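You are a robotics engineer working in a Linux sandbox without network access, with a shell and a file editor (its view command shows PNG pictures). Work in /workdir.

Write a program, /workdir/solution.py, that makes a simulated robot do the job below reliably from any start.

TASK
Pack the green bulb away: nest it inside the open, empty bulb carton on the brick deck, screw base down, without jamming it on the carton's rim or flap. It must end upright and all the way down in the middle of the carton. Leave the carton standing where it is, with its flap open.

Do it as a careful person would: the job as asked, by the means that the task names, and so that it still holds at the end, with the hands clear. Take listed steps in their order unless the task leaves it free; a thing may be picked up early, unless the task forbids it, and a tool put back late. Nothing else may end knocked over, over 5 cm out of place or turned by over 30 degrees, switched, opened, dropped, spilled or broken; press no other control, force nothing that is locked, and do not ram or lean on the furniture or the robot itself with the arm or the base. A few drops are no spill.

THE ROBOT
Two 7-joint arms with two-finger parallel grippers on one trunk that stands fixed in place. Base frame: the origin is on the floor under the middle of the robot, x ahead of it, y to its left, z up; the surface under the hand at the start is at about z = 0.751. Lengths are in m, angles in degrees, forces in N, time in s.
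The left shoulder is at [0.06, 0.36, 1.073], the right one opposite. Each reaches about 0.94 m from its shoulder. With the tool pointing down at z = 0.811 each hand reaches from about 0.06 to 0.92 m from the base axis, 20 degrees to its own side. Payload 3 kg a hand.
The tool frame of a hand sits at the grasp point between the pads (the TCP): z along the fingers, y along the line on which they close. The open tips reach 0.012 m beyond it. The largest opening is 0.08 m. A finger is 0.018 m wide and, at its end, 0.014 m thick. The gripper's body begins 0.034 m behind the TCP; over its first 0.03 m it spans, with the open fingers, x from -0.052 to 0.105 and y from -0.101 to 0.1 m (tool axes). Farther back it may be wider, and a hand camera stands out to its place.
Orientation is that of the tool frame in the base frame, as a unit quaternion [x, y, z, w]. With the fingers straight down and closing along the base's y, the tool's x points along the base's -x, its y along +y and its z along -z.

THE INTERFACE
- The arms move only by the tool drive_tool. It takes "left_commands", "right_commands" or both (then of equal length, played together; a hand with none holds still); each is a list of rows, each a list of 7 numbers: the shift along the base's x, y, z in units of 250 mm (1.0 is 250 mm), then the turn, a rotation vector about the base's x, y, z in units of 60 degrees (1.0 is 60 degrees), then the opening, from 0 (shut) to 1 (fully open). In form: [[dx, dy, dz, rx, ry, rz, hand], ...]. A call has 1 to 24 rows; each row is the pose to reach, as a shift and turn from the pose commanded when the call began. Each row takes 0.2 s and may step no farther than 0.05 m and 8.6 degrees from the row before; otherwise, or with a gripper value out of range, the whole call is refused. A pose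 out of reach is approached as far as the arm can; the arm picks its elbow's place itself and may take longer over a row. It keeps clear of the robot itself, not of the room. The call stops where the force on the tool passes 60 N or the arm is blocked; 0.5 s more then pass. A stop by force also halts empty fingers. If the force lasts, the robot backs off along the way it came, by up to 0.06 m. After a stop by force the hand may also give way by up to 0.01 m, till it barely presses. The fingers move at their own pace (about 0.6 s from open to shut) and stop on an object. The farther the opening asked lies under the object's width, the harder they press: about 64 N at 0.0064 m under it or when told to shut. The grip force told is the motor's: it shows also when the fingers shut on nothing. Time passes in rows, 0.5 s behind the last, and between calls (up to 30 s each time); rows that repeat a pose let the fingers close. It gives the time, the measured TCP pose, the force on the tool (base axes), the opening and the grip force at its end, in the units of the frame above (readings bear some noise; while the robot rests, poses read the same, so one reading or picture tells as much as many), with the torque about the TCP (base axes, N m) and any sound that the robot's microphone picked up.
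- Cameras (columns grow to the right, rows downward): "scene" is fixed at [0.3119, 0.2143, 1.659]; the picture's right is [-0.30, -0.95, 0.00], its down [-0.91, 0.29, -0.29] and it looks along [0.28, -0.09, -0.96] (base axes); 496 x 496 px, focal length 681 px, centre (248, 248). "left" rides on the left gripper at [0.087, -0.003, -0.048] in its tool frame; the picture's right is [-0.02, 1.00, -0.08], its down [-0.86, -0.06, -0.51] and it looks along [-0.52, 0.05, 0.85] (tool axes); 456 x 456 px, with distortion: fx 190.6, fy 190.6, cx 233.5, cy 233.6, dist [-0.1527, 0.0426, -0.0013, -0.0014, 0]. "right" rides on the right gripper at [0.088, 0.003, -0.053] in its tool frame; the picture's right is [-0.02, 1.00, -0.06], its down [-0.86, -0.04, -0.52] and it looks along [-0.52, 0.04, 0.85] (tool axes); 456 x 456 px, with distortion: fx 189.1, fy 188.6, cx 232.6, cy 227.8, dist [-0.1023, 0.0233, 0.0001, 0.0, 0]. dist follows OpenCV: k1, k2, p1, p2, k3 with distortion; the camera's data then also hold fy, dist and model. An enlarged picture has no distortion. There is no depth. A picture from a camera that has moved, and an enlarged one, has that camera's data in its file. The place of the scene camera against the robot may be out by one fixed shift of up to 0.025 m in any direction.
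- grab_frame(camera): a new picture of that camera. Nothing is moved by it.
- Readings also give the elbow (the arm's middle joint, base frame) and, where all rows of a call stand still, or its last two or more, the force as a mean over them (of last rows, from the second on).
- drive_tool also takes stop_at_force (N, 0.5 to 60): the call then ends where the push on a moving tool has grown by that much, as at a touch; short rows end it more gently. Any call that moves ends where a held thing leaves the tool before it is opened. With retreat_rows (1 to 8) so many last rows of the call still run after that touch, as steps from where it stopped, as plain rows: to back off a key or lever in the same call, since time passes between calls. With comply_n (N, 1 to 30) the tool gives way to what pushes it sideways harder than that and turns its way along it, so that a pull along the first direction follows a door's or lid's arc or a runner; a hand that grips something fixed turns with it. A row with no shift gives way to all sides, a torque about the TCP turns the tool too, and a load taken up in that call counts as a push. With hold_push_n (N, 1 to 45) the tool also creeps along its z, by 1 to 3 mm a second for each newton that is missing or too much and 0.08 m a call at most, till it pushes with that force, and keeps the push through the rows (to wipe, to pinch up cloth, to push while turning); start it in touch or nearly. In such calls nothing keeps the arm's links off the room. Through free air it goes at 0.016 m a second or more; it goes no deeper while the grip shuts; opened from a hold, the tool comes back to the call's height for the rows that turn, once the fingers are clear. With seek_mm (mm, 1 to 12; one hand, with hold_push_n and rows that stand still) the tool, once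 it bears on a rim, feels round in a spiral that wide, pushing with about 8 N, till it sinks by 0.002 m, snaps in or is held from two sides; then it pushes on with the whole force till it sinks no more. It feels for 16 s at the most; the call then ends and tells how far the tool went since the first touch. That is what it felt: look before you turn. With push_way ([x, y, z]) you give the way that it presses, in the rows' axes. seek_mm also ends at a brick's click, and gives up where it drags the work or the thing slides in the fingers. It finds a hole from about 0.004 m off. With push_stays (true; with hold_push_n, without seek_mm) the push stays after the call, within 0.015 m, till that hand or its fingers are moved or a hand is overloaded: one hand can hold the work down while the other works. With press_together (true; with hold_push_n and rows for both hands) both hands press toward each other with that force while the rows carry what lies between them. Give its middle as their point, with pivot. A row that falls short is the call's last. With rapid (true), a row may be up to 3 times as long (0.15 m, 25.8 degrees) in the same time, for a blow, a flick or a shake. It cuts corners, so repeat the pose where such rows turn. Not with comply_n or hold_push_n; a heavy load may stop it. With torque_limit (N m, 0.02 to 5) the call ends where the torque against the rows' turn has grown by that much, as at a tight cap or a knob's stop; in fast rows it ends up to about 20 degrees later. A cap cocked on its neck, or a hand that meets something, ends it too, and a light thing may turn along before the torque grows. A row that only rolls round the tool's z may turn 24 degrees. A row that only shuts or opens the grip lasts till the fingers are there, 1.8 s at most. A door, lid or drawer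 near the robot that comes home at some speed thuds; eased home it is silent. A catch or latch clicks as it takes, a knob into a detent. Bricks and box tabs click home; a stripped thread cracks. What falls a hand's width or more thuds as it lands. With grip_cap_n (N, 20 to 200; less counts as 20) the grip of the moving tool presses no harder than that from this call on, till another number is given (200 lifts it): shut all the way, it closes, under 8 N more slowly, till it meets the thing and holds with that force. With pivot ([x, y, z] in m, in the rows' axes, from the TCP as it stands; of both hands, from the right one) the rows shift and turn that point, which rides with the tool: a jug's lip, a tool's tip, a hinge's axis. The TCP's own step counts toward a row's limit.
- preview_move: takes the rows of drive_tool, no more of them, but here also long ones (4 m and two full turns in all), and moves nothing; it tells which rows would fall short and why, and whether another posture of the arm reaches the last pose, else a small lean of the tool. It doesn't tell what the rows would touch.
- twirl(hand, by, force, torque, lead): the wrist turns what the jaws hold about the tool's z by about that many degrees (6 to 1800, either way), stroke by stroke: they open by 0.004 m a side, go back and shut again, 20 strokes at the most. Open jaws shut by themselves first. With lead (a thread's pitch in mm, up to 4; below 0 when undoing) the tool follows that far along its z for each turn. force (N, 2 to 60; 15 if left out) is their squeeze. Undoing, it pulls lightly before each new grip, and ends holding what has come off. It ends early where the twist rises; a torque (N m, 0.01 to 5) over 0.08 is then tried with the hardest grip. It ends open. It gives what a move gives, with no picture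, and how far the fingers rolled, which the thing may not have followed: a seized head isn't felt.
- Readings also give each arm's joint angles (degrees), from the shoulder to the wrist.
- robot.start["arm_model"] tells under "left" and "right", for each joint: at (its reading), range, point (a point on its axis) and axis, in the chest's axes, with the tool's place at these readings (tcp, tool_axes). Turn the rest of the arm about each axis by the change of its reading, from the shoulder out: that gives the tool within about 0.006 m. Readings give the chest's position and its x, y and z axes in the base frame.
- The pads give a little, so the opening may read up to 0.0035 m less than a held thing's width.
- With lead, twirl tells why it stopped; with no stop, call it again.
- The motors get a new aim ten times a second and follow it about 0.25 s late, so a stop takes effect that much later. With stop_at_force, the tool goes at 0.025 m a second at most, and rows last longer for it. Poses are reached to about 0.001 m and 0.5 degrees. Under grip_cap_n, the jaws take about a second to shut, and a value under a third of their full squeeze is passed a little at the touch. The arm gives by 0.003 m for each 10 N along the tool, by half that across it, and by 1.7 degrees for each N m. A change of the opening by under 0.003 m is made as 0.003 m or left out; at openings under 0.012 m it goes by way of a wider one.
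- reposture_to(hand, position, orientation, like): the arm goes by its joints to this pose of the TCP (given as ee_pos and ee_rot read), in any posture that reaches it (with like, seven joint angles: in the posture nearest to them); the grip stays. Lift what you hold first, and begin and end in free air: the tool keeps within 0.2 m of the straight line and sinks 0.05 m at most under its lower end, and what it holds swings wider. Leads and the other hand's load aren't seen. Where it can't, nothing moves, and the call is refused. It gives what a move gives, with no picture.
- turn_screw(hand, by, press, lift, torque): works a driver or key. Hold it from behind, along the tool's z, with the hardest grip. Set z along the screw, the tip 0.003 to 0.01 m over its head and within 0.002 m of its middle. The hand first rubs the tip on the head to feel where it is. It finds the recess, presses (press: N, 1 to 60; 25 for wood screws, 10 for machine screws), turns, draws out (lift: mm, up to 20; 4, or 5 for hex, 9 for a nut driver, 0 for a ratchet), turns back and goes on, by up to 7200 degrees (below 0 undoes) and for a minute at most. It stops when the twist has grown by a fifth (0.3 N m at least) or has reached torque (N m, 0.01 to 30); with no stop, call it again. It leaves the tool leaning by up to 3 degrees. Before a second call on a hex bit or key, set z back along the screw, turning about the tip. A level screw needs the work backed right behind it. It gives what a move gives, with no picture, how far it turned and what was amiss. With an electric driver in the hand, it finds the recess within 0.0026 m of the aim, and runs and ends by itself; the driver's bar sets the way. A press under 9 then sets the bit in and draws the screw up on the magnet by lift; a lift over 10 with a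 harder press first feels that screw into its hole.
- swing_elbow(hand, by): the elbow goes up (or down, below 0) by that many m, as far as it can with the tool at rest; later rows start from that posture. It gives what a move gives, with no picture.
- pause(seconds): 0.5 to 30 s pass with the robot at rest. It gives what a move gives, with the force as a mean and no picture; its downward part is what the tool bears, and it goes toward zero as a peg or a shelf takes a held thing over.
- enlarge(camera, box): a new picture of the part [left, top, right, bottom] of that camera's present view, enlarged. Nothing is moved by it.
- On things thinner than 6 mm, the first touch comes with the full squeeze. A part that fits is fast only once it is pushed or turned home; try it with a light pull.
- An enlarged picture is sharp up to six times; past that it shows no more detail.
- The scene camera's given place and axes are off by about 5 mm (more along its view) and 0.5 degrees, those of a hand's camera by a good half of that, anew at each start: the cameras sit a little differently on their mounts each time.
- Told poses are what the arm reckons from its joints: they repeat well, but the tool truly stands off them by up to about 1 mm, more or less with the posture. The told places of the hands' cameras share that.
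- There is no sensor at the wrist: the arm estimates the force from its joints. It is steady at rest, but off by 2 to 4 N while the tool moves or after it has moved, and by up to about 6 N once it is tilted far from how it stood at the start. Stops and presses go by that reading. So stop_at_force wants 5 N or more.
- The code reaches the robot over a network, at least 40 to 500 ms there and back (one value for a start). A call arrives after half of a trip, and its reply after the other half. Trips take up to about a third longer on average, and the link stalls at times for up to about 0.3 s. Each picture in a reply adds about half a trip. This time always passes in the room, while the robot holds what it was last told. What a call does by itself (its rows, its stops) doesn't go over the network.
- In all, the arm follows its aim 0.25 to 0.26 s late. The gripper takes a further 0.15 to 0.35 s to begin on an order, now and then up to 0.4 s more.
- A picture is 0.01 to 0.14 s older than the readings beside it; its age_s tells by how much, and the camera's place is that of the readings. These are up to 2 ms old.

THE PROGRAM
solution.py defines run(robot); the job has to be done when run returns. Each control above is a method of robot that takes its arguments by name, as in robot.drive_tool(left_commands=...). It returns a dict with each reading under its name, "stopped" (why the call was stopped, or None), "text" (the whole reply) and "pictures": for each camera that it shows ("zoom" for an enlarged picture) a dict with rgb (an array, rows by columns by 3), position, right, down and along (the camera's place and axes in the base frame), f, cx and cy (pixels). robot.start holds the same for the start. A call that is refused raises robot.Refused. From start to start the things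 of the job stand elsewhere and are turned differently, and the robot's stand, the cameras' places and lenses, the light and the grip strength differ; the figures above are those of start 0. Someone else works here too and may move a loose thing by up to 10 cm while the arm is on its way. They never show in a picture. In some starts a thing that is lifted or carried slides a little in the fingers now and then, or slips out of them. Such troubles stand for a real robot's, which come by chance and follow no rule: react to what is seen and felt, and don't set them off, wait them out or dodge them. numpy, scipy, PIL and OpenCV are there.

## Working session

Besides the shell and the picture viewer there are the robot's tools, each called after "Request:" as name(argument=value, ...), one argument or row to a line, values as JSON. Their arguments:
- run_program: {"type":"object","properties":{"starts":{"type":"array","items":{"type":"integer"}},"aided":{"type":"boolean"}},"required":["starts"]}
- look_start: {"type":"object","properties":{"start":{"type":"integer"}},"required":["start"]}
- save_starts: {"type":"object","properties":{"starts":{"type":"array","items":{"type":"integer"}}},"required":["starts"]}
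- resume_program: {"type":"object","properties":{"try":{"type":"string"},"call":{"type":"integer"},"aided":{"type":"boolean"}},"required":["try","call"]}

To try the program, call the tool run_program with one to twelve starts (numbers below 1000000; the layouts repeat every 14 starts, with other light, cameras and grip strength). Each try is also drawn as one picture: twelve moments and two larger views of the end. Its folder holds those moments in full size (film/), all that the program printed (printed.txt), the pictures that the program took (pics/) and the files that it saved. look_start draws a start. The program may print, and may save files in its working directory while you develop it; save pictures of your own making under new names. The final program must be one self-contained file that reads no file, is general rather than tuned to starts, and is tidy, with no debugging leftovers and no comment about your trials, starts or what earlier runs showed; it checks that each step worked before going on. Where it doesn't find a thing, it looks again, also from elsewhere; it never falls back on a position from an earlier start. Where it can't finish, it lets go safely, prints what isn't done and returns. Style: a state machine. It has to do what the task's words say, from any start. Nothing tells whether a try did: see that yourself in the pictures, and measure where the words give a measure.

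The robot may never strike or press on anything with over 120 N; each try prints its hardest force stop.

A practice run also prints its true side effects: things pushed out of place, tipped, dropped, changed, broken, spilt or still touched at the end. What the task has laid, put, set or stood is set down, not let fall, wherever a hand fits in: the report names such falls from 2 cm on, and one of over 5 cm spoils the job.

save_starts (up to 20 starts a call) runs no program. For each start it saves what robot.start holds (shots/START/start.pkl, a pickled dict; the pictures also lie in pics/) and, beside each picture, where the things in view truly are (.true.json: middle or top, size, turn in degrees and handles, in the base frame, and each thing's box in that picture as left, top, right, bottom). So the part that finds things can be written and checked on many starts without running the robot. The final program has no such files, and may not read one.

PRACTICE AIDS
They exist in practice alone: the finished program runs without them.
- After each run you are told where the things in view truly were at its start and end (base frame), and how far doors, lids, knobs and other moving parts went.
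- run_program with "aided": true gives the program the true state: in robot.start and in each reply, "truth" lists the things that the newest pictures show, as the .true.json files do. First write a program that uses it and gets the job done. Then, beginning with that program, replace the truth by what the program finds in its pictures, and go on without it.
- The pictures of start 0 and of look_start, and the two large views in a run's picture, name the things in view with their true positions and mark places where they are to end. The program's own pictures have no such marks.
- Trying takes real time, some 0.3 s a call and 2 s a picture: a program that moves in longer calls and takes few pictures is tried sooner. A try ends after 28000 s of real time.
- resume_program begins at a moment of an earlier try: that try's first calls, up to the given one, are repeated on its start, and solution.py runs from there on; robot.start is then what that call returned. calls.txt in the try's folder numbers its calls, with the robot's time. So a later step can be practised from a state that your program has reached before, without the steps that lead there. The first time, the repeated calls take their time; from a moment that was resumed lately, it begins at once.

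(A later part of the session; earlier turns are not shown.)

Request:
run_program(
  starts=[1400,1401,1402,1403,1404,1405,1406,1407,1408,1409,1410,1411],
)

```text
start 1400: the program ran to its end; ended at 96 s after 62 calls; force stops 0; side effects: none; picture: runs/014_start1400/film.png
truly, at the start (base frame, m): green bulb middle [0.585, 0.119, 0.804], turned 22.0 degrees; light bulb box middle [0.59, 0.258, 0.808], turned -77.0 degrees; bulb box lid middle [0.655, 0.273, 0.882], turned to 150.0 degrees (shut 0.0, open 150.0); red bulb middle [0.635, -0.163, 0.804], turned -97.0 degrees; test clamp lid middle [0.69, 0.461, 0.788], turned to -0.0 degrees (shut 0.0, open 100.0); blackened bulb middle [0.709, 0.577, 0.841], turned -97.0 degrees
truly, at the end (base frame, m): green bulb middle [0.587, 0.26, 0.806], turned -28.0 degrees; light bulb box middle [0.588, 0.26, 0.808], turned -79.0 degrees; bulb box lid middle [0.654, 0.273, 0.882], turned to 150.0 degrees (shut 0.0, open 150.0); test clamp lid middle [0.69, 0.461, 0.788], turned to -0.0 degrees (shut 0.0, open 100.0); blackened bulb middle [0.709, 0.577, 0.841], turned -97.0 degrees
truly, parts that move: bulb box lid turns from 0 (shut) to 150 (open) degrees: 150 at the start, 150 to 150 on the way, 150 at the end; test clamp lid turns from 0 (shut) to 100 (open) degrees: -0 at the start, -0 to -0 on the way, -0 at the end
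Done: the green bulb is down in the middle of the carton.

start 1401: the program ran to its end; ended at 93 s after 63 calls; force stops 0; side effects: none; picture: runs/014_start1401/film.png
truly, at the start (base frame, m): green bulb middle [0.743, -0.281, 0.827], turned -45.0 degrees; light bulb box middle [0.643, 0.127, 0.831], turned 169.0 degrees; bulb box lid middle [0.63, 0.062, 0.906], turned to 150.0 degrees (shut 0.0, open 150.0); red bulb middle [0.717, -0.383, 0.827], turned -85.0 degrees
truly, at the end (base frame, m): green bulb middle [0.646, 0.124, 0.829], turned 39.0 degrees; light bulb box middle [0.645, 0.127, 0.831], turned 169.0 degrees; bulb box lid middle [0.632, 0.062, 0.906], turned to 150.0 degrees (shut 0.0, open 150.0); blackened bulb middle [0.61, 0.695, 0.865], turned -85.0 degrees; test clamp lid middle [0.615, 0.577, 0.811], turned to -0.0 degrees (shut 0.0, open 100.0)
truly, parts that move: bulb box lid turns from 0 (shut) to 150 (open) degrees: 150 at the start, 150 to 150 on the way, 150 at the end; test clamp lid turns from 0 (shut) to 100 (open) degrees: -0 at the start, -0 to -0 on the way, -0 at the end
Done: the green bulb is down in the middle of the carton.

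start 1402: the program ran to its end; ended at 105 s after 62 calls; force stops 0; side effects: none; picture: runs/014_start1402/film.png
truly, at the start (base frame, m): green bulb middle [0.628, 0.079, 0.822], turned -76.0 degrees; light bulb box middle [0.7, 0.253, 0.826], turned -19.0 degrees; bulb box lid middle [0.721, 0.314, 0.9], turned to 150.0 degrees (shut 0.0, open 150.0); red bulb middle [0.677, -0.206, 0.822], turned -84.0 degrees; test clamp lid middle [0.567, 0.61, 0.807], turned to -0.0 degrees (shut 0.0, open 100.0)
truly, at the end (base frame, m): green bulb middle [0.7, 0.25, 0.824], turned -20.0 degrees; light bulb box middle [0.7, 0.253, 0.826], turned -19.0 degrees; bulb box lid middle [0.721, 0.314, 0.9], turned to 150.0 degrees (shut 0.0, open 150.0); taped-off cord end middle [0.93, 0.124, 0.774], turned -117.0 degrees; thin blue wire middle [1.056, 0.245, 0.778]; long red wire middle [1.046, 0.173, 0.782]; bright blue wire middle [1.078, 0.25, 0.78]
truly, parts that move: bulb box lid turns from 0 (shut) to 150 (open) degrees: 150 at the start, 150 to 150 on the way, 150 at the end; test clamp lid turns from 0 (shut) to 100 (open) degrees: -0 at the start, -0 to -0 on the way, -0 at the end
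Done: the green bulb is down in the middle of the carton.

start 1403: the program ran to its end; ended at 102 s after 66 calls; force stops 0; side effects: none; picture: runs/014_start1403/film.png
truly, at the start (base frame, m): green bulb middle [0.719, -0.047, 0.894], turned 7.0 degrees; light bulb box middle [0.767, 0.165, 0.898], turned -106.0 degrees; red bulb middle [0.652, -0.204, 0.894], turned -88.0 degrees; bulb box lid middle [0.83, 0.146, 0.978], turned to 150.0 degrees (shut 0.0, open 150.0); test clamp lid middle [0.67, 0.579, 0.877], turned to -0.0 degrees (shut 0.0, open 100.0); blackened bulb middle [0.67, 0.696, 0.935], turned -88.0 degrees
truly, at the end (base frame, m): green bulb middle [0.768, 0.165, 0.896], turned 5.0 degrees; light bulb box middle [0.767, 0.165, 0.898], turned -106.0 degrees; bulb box lid middle [0.83, 0.146, 0.978], turned to 150.0 degrees (shut 0.0, open 150.0); taped-off cord end middle [0.982, 0.04, 0.841], turned -79.0 degrees; long red wire middle [1.116, 0.111, 0.85]; test clamp lid middle [0.67, 0.579, 0.877], turned to -0.0 degrees (shut 0.0, open 100.0)
truly, parts that move: bulb box lid turns from 0 (shut) to 150 (open) degrees: 150 at the start, 150 to 150 on the way, 150 at the end; test clamp lid turns from 0 (shut) to 100 (open) degrees: -0 at the start, -0 to -0 on the way, -0 at the end
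Done: the green bulb is down in the middle of the carton.

start 1404: the program ran to its end; ended at 103 s after 63 calls; force stops 0; side effects: none; picture: runs/014_start1404/film.png
truly, at the start (base frame, m): green bulb middle [0.58, -0.178, 0.77], turned -12.0 degrees; light bulb box middle [0.741, 0.151, 0.774], turned -106.0 degrees; bulb box lid middle [0.796, 0.135, 0.844], turned to 150.0 degrees (shut 0.0, open 150.0); test clamp lid middle [0.608, 0.431, 0.756], turned to -0.0 degrees (shut 0.0, open 100.0); blackened bulb middle [0.61, 0.533, 0.806], turned -89.0 degrees; red bulb middle [0.639, -0.39, 0.77], turned -89.0 degrees
truly, at the end (base frame, m): green bulb middle [0.739, 0.151, 0.772], turned -13.0 degrees; light bulb box middle [0.741, 0.151, 0.774], turned -106.0 degrees; bulb box lid middle [0.796, 0.135, 0.844], turned to 150.0 degrees (shut 0.0, open 150.0); taped-off cord end middle [0.878, -0.038, 0.726], turned -116.0 degrees; thin blue wire middle [1.01, 0.069, 0.729]; long red wire middle [0.992, 0.008, 0.732]; bright blue wire middle [1.024, 0.072, 0.73]; short blue wire middle [1.035, 0.053, 0.734]; pale red wire middle [1.036, 0.057, 0.728]; red bulb middle [0.639, -0.39, 0.77], turned -89.0 degrees; white lamp holder middle [1.086, 0.212, 0.747], turned -90.0 degrees; ribbed cream lamp holder middle [1.078, 0.07, 0.738], turned 165.0 degrees; looped blue wire middle [1.048, 0.015, 0.723]; looped red wire middle [1.073, 0.047, 0.735]; test clamp lid middle [0.608, 0.431, 0.756], turned to -0.0 degrees (shut 0.0, open 100.0); long blue wire middle [1.097, 0.085, 0.726]
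truly, parts that move: bulb box lid turns from 0 (shut) to 150 (open) degrees: 150 at the start, 150 to 150 on the way, 150 at the end; test clamp lid turns from 0 (shut) to 100 (open) degrees: -0 at the start, -0 to -0 on the way, -0 at the end; breaker switch turns from -28 (shut) to 28 (open) degrees: -28 at the start, -28 to -28 on the way, -28 at the end; lighter key slides from 0 (shut) to 4 (open) mm: -0 at the start, -0 to -0 on the way, -0 at the end
Done: the green bulb is down in the middle of the carton.

start 1405: the program ran to its end; ended at 84 s after 62 calls; force stops 0; side effects: none; picture: runs/014_start1405/film.png
truly, at the start (base frame, m): green bulb middle [0.571, -0.112, 0.797], turned -173.0 degrees; light bulb box middle [0.682, -0.039, 0.801], turned -163.0 degrees; bulb box lid middle [0.702, -0.102, 0.874], turned to 150.0 degrees (shut 0.0, open 150.0); red bulb middle [0.699, -0.269, 0.797], turned -85.0 degrees
truly, at the end (base frame, m): green bulb middle [0.682, -0.039, 0.799], turned 114.0 degrees; light bulb box middle [0.682, -0.039, 0.801], turned -163.0 degrees; bulb box lid middle [0.702, -0.102, 0.874], turned to 150.0 degrees (shut 0.0, open 150.0); red bulb middle [0.699, -0.269, 0.797], turned -85.0 degrees; test clamp lid middle [0.604, 0.555, 0.782], turned to -0.0 degrees (shut 0.0, open 100.0); taped-off cord end middle [0.938, 0.048, 0.749], turned 138.0 degrees
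truly, parts that move: bulb box lid turns from 0 (shut) to 150 (open) degrees: 150 at the start, 150 to 150 on the way, 150 at the end; test clamp lid turns from 0 (shut) to 100 (open) degrees: -0 at the start, -0 to -0 on the way, -0 at the end
Done: the green bulb is down in the middle of the carton.

start 1406: the program ran to its end; ended at 96 s after 64 calls; force stops 0; side effects: none; picture: runs/014_start1406/film.png
truly, at the start (base frame, m): green bulb middle [0.557, 0.126, 0.811], turned -175.0 degrees; light bulb box middle [0.632, -0.136, 0.815], turned 98.0 degrees; bulb box lid middle [0.568, -0.145, 0.888], turned to 150.0 degrees (shut 0.0, open 150.0); red bulb middle [0.549, -0.301, 0.811], turned -90.0 degrees; test clamp lid middle [0.635, 0.465, 0.795], turned to -0.0 degrees (shut 0.0, open 100.0); blackened bulb middle [0.639, 0.578, 0.848], turned -90.0 degrees
truly, at the end (base frame, m): green bulb middle [0.631, -0.137, 0.813], turned 173.0 degrees; light bulb box middle [0.632, -0.136, 0.815], turned 98.0 degrees; bulb box lid middle [0.568, -0.145, 0.888], turned to 150.0 degrees (shut 0.0, open 150.0); red bulb middle [0.549, -0.301, 0.811], turned -90.0 degrees
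truly, parts that move: bulb box lid turns from 0 (shut) to 150 (open) degrees: 150 at the start, 150 to 150 on the way, 150 at the end; test clamp lid turns from 0 (shut) to 100 (open) degrees: -0 at the start, -0 to -0 on the way, -0 at the end
Done: the green bulb is down in the middle of the carton.

start 1407: the program ran to its end; ended at 108 s after 64 calls; force stops 0; side effects: none; picture: runs/014_start1407/film.png
truly, at the start (base frame, m): green bulb middle [0.563, -0.247, 0.693], turned 34.0 degrees; light bulb box middle [0.787, 0.139, 0.696], turned 53.0 degrees; bulb box lid middle [0.741, 0.175, 0.76], turned to 150.0 degrees (shut 0.0, open 150.0); red bulb middle [0.601, -0.397, 0.693], turned -96.0 degrees; test clamp lid middle [0.675, 0.416, 0.679], turned to -0.0 degrees (shut 0.0, open 100.0)
truly, at the end (base frame, m): green bulb middle [0.791, 0.137, 0.694], turned 24.0 degrees; light bulb box middle [0.789, 0.137, 0.696], turned 54.0 degrees; bulb box lid middle [0.742, 0.172, 0.76], turned to 150.0 degrees (shut 0.0, open 150.0); red bulb middle [0.601, -0.397, 0.693], turned -96.0 degrees; taped-off cord end middle [0.901, -0.08, 0.651], turned -130.0 degrees; thin blue wire middle [1.032, -0.001, 0.655]; red holder tail middle [0.566, -0.796, 0.652]; long red wire middle [1.007, -0.06, 0.658]; bright blue wire middle [1.046, 0.001, 0.657]; short blue wire middle [1.054, -0.021, 0.66]; black lamp holder middle [0.491, -0.869, 0.665], turned -13.0 degrees; pale red wire middle [1.057, -0.017, 0.655]
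truly, parts that move: bulb box lid turns from 0 (shut) to 150 (open) degrees: 150 at the start, 150 to 150 on the way, 150 at the end; test clamp lid turns from 0 (shut) to 100 (open) degrees: -0 at the start, -0 to -0 on the way, -0 at the end; lighter key slides from 0 (shut) to 4 (open) mm: -0 at the start, -0 to -0 on the way, -0 at the end
Done: the green bulb is down in the middle of the carton.

start 1408: the program ran to its end; ended at 103 s after 62 calls; force stops 0; side effects: none; picture: runs/014_start1408/film.png
truly, at the start (base frame, m): green bulb middle [0.685, -0.034, 0.838], turned -25.0 degrees; light bulb box middle [0.668, 0.064, 0.842], turned -91.0 degrees; red bulb middle [0.623, -0.184, 0.838], turned -96.0 degrees; bulb box lid middle [0.727, 0.063, 0.916], turned to 150.0 degrees (shut 0.0, open 150.0); test clamp lid middle [0.661, 0.393, 0.822], turned to -0.0 degrees (shut 0.0, open 100.0); blackened bulb middle [0.675, 0.499, 0.876], turned -96.0 degrees
truly, at the end (base frame, m): green bulb middle [0.668, 0.065, 0.84], turned -116.0 degrees; light bulb box middle [0.668, 0.064, 0.842], turned -91.0 degrees; bulb box lid middle [0.727, 0.063, 0.916], turned to 150.0 degrees (shut 0.0, open 150.0); red bulb middle [0.623, -0.184, 0.838], turned -96.0 degrees; blackened bulb middle [0.675, 0.499, 0.876], turned -96.0 degrees; breaker switch middle [0.684, 0.663, 0.856], turned to -28.0 degrees (shut -28.0, open 28.0); long red wire middle [1.004, -0.083, 0.797]; test clamp lid middle [0.661, 0.393, 0.822], turned to -0.0 degrees (shut 0.0, open 100.0); thin blue wire middle [1.035, -0.029, 0.793]; bright blue wire middle [1.049, -0.028, 0.794]
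truly, parts that move: bulb box lid turns from 0 (shut) to 150 (open) degrees: 150 at the start, 150 to 150 on the way, 150 at the end; test clamp lid turns from 0 (shut) to 100 (open) degrees: -0 at the start, -0 to -0 on the way, -0 at the end; breaker switch turns from -28 (shut) to 28 (open) degrees: -28 at the start, -28 to -28 on the way, -28 at the end
Done: the green bulb is down in the middle of the carton.

start 1409: the program ran to its end; ended at 99 s after 62 calls; force stops 0; side effects: none; picture: runs/014_start1409/film.png
truly, at the start (base frame, m): green bulb middle [0.662, 0.017, 0.729], turned 85.0 degrees; light bulb box middle [0.638, -0.188, 0.733], turned -61.0 degrees; red bulb middle [0.665, -0.382, 0.729], turned -90.0 degrees; bulb box lid middle [0.689, -0.16, 0.798], turned to 150.0 degrees (shut 0.0, open 150.0)
truly, at the end (base frame, m): green bulb middle [0.638, -0.188, 0.731], turned 84.0 degrees; light bulb box middle [0.638, -0.188, 0.733], turned -61.0 degrees; bulb box lid middle [0.689, -0.16, 0.798], turned to 150.0 degrees (shut 0.0, open 150.0); red bulb middle [0.665, -0.382, 0.729], turned -90.0 degrees; test clamp lid middle [0.651, 0.448, 0.716], turned to -0.0 degrees (shut 0.0, open 100.0); white banner offcut middle [0.975, -0.379, 0.683], its own corners [[0.816, -0.106, 0.683], [1.041, -0.669, 0.683], [1.091, -0.65, 0.683], [0.986, -0.177, 0.685]], 100% lying open
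truly, parts that move: bulb box lid turns from 0 (shut) to 150 (open) degrees: 150 at the start, 150 to 150 on the way, 150 at the end; test clamp lid turns from 0 (shut) to 100 (open) degrees: -0 at the start, -0 to -0 on the way, -0 at the end
Done: the green bulb is down in the middle of the carton.

start 1410: the program ran to its end; ended at 112 s after 62 calls; force stops 0; side effects: none; picture: runs/014_start1410/film.png
truly, at the start (base frame, m): green bulb middle [0.612, -0.02, 0.801], turned -47.0 degrees; light bulb box middle [0.733, -0.054, 0.805], turned 4.0 degrees; red bulb middle [0.715, -0.323, 0.801], turned -93.0 degrees; bulb box lid middle [0.729, 0.004, 0.876], turned to 150.0 degrees (shut 0.0, open 150.0); test clamp lid middle [0.703, 0.368, 0.786], turned to -0.0 degrees (shut 0.0, open 100.0); blackened bulb middle [0.713, 0.47, 0.838], turned -93.0 degrees
truly, at the end (base frame, m): green bulb middle [0.735, -0.056, 0.803], turned 49.0 degrees; light bulb box middle [0.733, -0.054, 0.805], turned 4.0 degrees; bulb box lid middle [0.729, 0.004, 0.876], turned to 150.0 degrees (shut 0.0, open 150.0); taped-off cord end middle [0.92, -0.129, 0.754], turned -46.0 degrees; red bulb middle [0.715, -0.323, 0.801], turned -93.0 degrees; blackened bulb middle [0.713, 0.47, 0.838], turned -93.0 degrees; long red wire middle [1.051, -0.081, 0.762]; breaker switch middle [0.716, 0.629, 0.818], turned to -28.0 degrees (shut -28.0, open 28.0); test clamp lid middle [0.703, 0.368, 0.786], turned to -0.0 degrees (shut 0.0, open 100.0); thin blue wire middle [1.078, -0.024, 0.758]
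truly, parts that move: bulb box lid turns from 0 (shut) to 150 (open) degrees: 150 at the start, 150 to 150 on the way, 150 at the end; test clamp lid turns from 0 (shut) to 100 (open) degrees: -0 at the start, -0 to -0 on the way, -0 at the end; breaker switch turns from -28 (shut) to 28 (open) degrees: -28 at the start, -28 to -28 on the way, -28 at the end
Done: the green bulb is down in the middle of the carton.

start 1411: the program ran to its end; ended at 92 s after 62 calls; force stops 0; side effects: none; picture: runs/014_start1411/film.png
truly, at the start (base frame, m): green bulb middle [0.678, 0.1, 0.757], turned -1.0 degrees; light bulb box middle [0.728, 0.205, 0.76], turned -73.0 degrees; red bulb middle [0.659, -0.093, 0.757], turned -91.0 degrees; test clamp lid middle [0.653, 0.486, 0.742], turned to -0.0 degrees (shut 0.0, open 100.0); bulb box lid middle [0.786, 0.222, 0.829], turned to 150.0 degrees (shut 0.0, open 150.0); blackened bulb middle [0.659, 0.593, 0.791], turned -91.0 degrees
truly, at the end (base frame, m): green bulb middle [0.728, 0.205, 0.759], turned -29.0 degrees; light bulb box middle [0.728, 0.205, 0.76], turned -73.0 degrees; bulb box lid middle [0.786, 0.222, 0.829], turned to 150.0 degrees (shut 0.0, open 150.0); test clamp lid middle [0.653, 0.486, 0.742], turned to -0.0 degrees (shut 0.0, open 100.0); taped-off cord end middle [0.904, -0.031, 0.712], turned 33.0 degrees; red bulb middle [0.659, -0.093, 0.757], turned -91.0 degrees; thin blue wire middle [1.059, 0.092, 0.717]; bright blue wire middle [1.073, 0.094, 0.718]; long red wire middle [1.043, 0.027, 0.72]; blackened bulb middle [0.659, 0.593, 0.791], turned -91.0 degrees; short blue wire middle [1.084, 0.072, 0.722]; pale red wire middle [1.086, 0.078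, 0.716]; white lamp holder middle [1.145, 0.238, 0.734], turned -92.0 degrees; black sign panel offcut middle [0.977, 0.542, 0.709], turned -91.0 degrees
truly, parts that move: test clamp lid turns from 0 (shut) to 100 (open) degrees: -0 at the start, -0 to -0 on the way, -0 at the end; bulb box lid turns from 0 (shut) to 150 (open) degrees: 150 at the start, 150 to 150 on the way, 150 at the end; lighter key slides from 0 (shut) to 4 (open) mm: -0 at the start, -0 to -0 on the way, -0 at the end
Done: the green bulb is down in the middle of the carton.
```

View /workdir/runs/014_start1401/film.png

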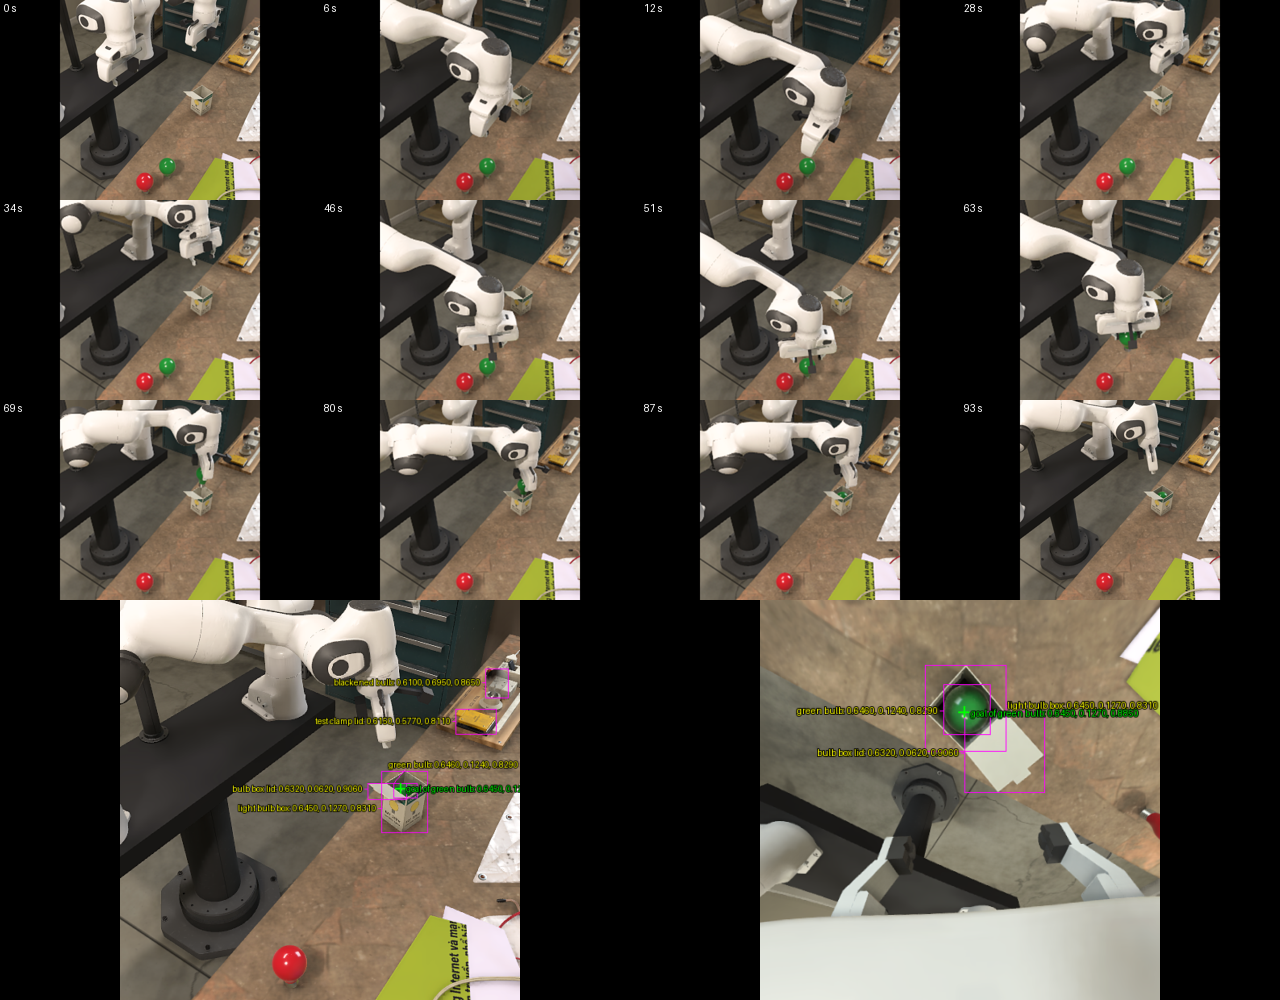

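View /workdir/runs/014_start1402/film.png

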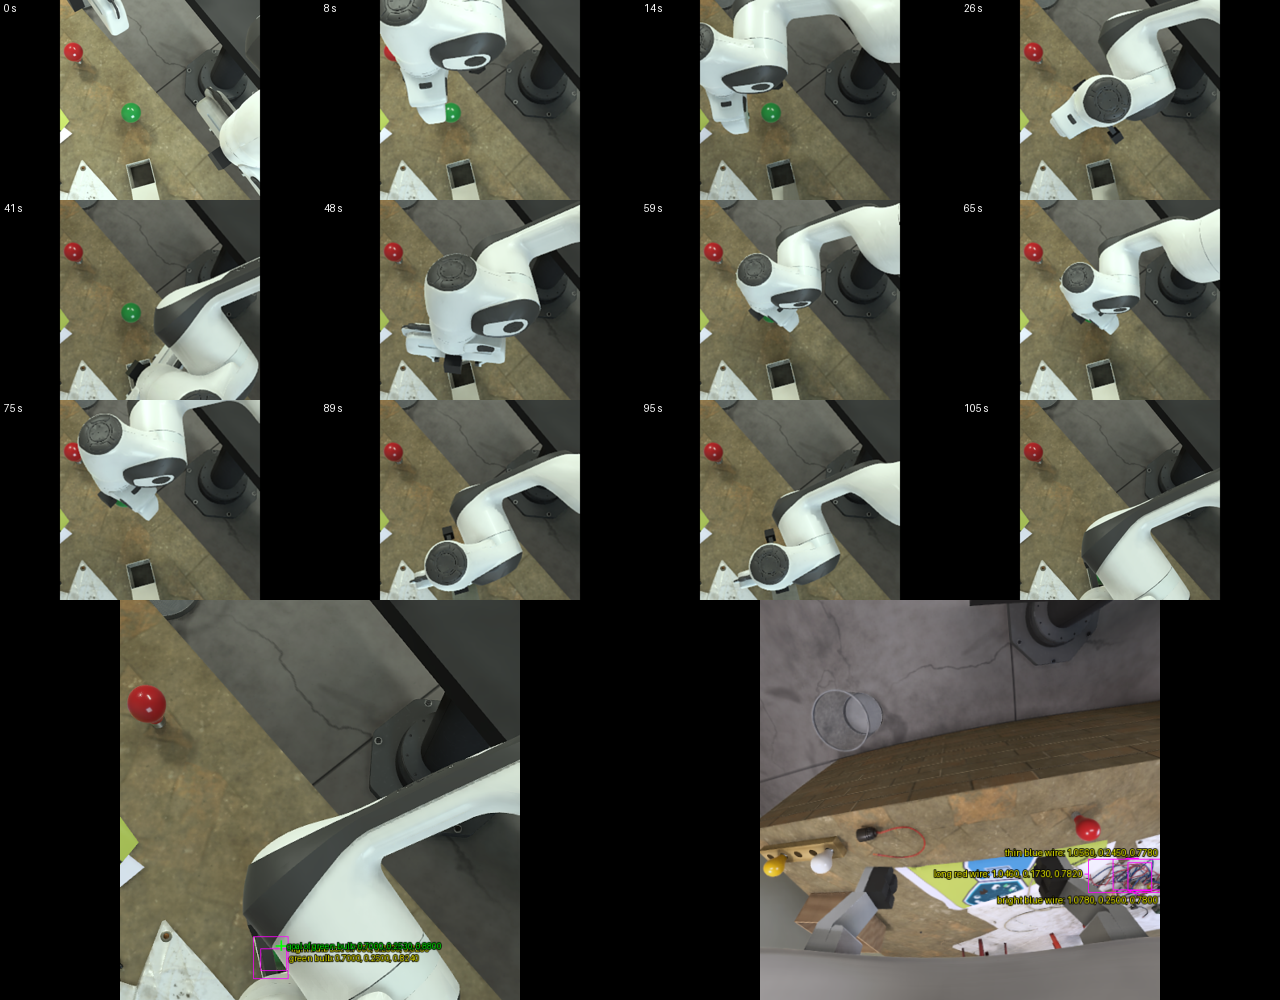

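```bash
cd /workdir/dev; cat tilts.sh; bash tilts.sh 012; bash tilts.sh 013; ls ../runs/014_start1401 ../runs/014_start1401/pics | tail -40
```

```text
for f in ../runs/$1*/log.txt; do echo -n "$(basename $(dirname $f)): "; sed -n '/STATE grip/,$p' $f | grep -o "0\.0[0-9]* G .*tilt [0-9]* B" | sed 's/ G .*tilt /:/; s/ B//' | tr '\n' ' '; echo; done
012_start13: 0.0533:0 0.0533:0 0.0533:0 0.0533:0 0.0533:0 0.0533:0 0.0533:0 0.0603:0 0.0603:0 0.0801:0 0.0801:0 0.0801:0 
012_start3: 0.0598:0 0.0598:0 0.0598:0 0.0598:1 0.0598:0 0.0598:0 0.0596:0 0.0666:0 0.0666:0 0.0797:0 0.0797:0 0.0797:0 
012_start300007: 0.0618:0 0.0618:0 0.0618:0 0.0618:1 0.0618:1 0.0618:1 0.0618:1 0.0618:1 0.0688:0 0.0688:0 0.0798:0 0.0798:0 0.0798:0 
012_start400010: 0.0605:0 0.0605:0 0.0605:0 0.0605:1 0.0605:1 0.0605:1 0.0605:1 0.0675:0 0.0675:0 0.0799:0 0.0799:0 0.0799:0 
013_start0: 0.0616:0 0.0616:0 0.0616:0 0.0616:0 0.0616:0 0.0612:0 0.0612:0 0.0683:0 0.0683:0 0.0801:0 0.0801:0 0.0801:0 
013_start10: 0.0524:0 0.0524:0 0.0524:0 0.0524:1 0.0524:3 0.0524:3 0.0524:3 0.0594:0 0.0594:0 0.0799:0 0.0799:0 0.0799:0 
013_start13: 0.0533:0 0.0533:0 0.0533:0 0.0528:2 0.0525:1 0.0525:1 0.0525:1 0.0595:0 0.0595:0 0.0796:0 0.0796:0 0.0796:0 
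013_start2: 0.0589:0 0.0589:0 0.0589:0 0.0589:0 0.0589:0 0.0589:0 0.0589:0 0.0658:0 0.0658:0 0.0798:0 0.0798:0 0.0798:0 
013_start3: 0.0595:0 0.0595:0 0.0595:0 0.0595:0 0.0595:0 0.0595:0 0.0595:0 0.0665:0 0.0665:0 0.0799:0 0.0799:0 0.0799:0 
013_start4: 0.0533:0 0.0533:0 0.0533:0 0.0533:0 0.0533:0 0.0533:0 0.0533:0 0.0603:0 0.0603:0 0.0799:0 0.0799:0 0.0799:0 
013_start5: 0.0609:0 0.0609:0 0.06:2 0.06:2 0.06:2 0.06:2 0.06:2 0.067:1 0.067:1 0.0801:1 0.0801:1 0.0801:1 
013_start6: 
013_start9: 0.0535:0 0.0535:0 0.0535:0 0.0535:0 0.0535:0 0.0535:0 0.0535:0 0.0535:0 0.0605:0 0.0605:0 0.0794:0 0.0794:0 0.0794:0 
002_right.json
002_right.png
003_scene.json
003_scene.png
007_right.json
007_right.png
010_zoom.json
010_zoom.png
014_zoom.json
014_zoom.png
017_zoom.json
017_zoom.png
021_zoom.json
021_zoom.png
024_right.json
024_right.png
027_zoom.json
027_zoom.png
031_zoom.json
031_zoom.png
035_zoom.json
035_zoom.png
038_right.json
038_right.png
041_zoom.json
041_zoom.png
044_zoom.json
044_zoom.png
048_zoom.json
048_zoom.png
052_zoom.json
052_zoom.png
060_zoom.json
060_zoom.png
064_zoom.json
064_zoom.png
068_zoom.json
068_zoom.png
078_zoom.json
078_zoom.png
```

```bash
cd /workdir; cat > dev/lasts.py <<'E'
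import sys,glob,cv2,numpy as np
ims=[]
for d in sorted(glob.glob(f'/workdir/runs/{sys.argv[1]}_*')):
    f=sorted(glob.glob(d+'/pics/*_zoom.png'))[-1]
    im=cv2.resize(cv2.imread(f),(280,280)); cv2.putText(im,d.split('start')[-1],(4,20),0,0.6,(255,255,255),2); ims.append(im)
while len(ims)%4: ims.append(np.zeros_like(ims[0]))
cv2.imwrite(f'/workdir/dev/lasts_{sys.argv[1]}.png',np.vstack([np.hstack(ims[i:i+4]) for i in range(0,len(ims),4)]))
E
python3 dev/lasts.py 014
```

```text
(no output)
```

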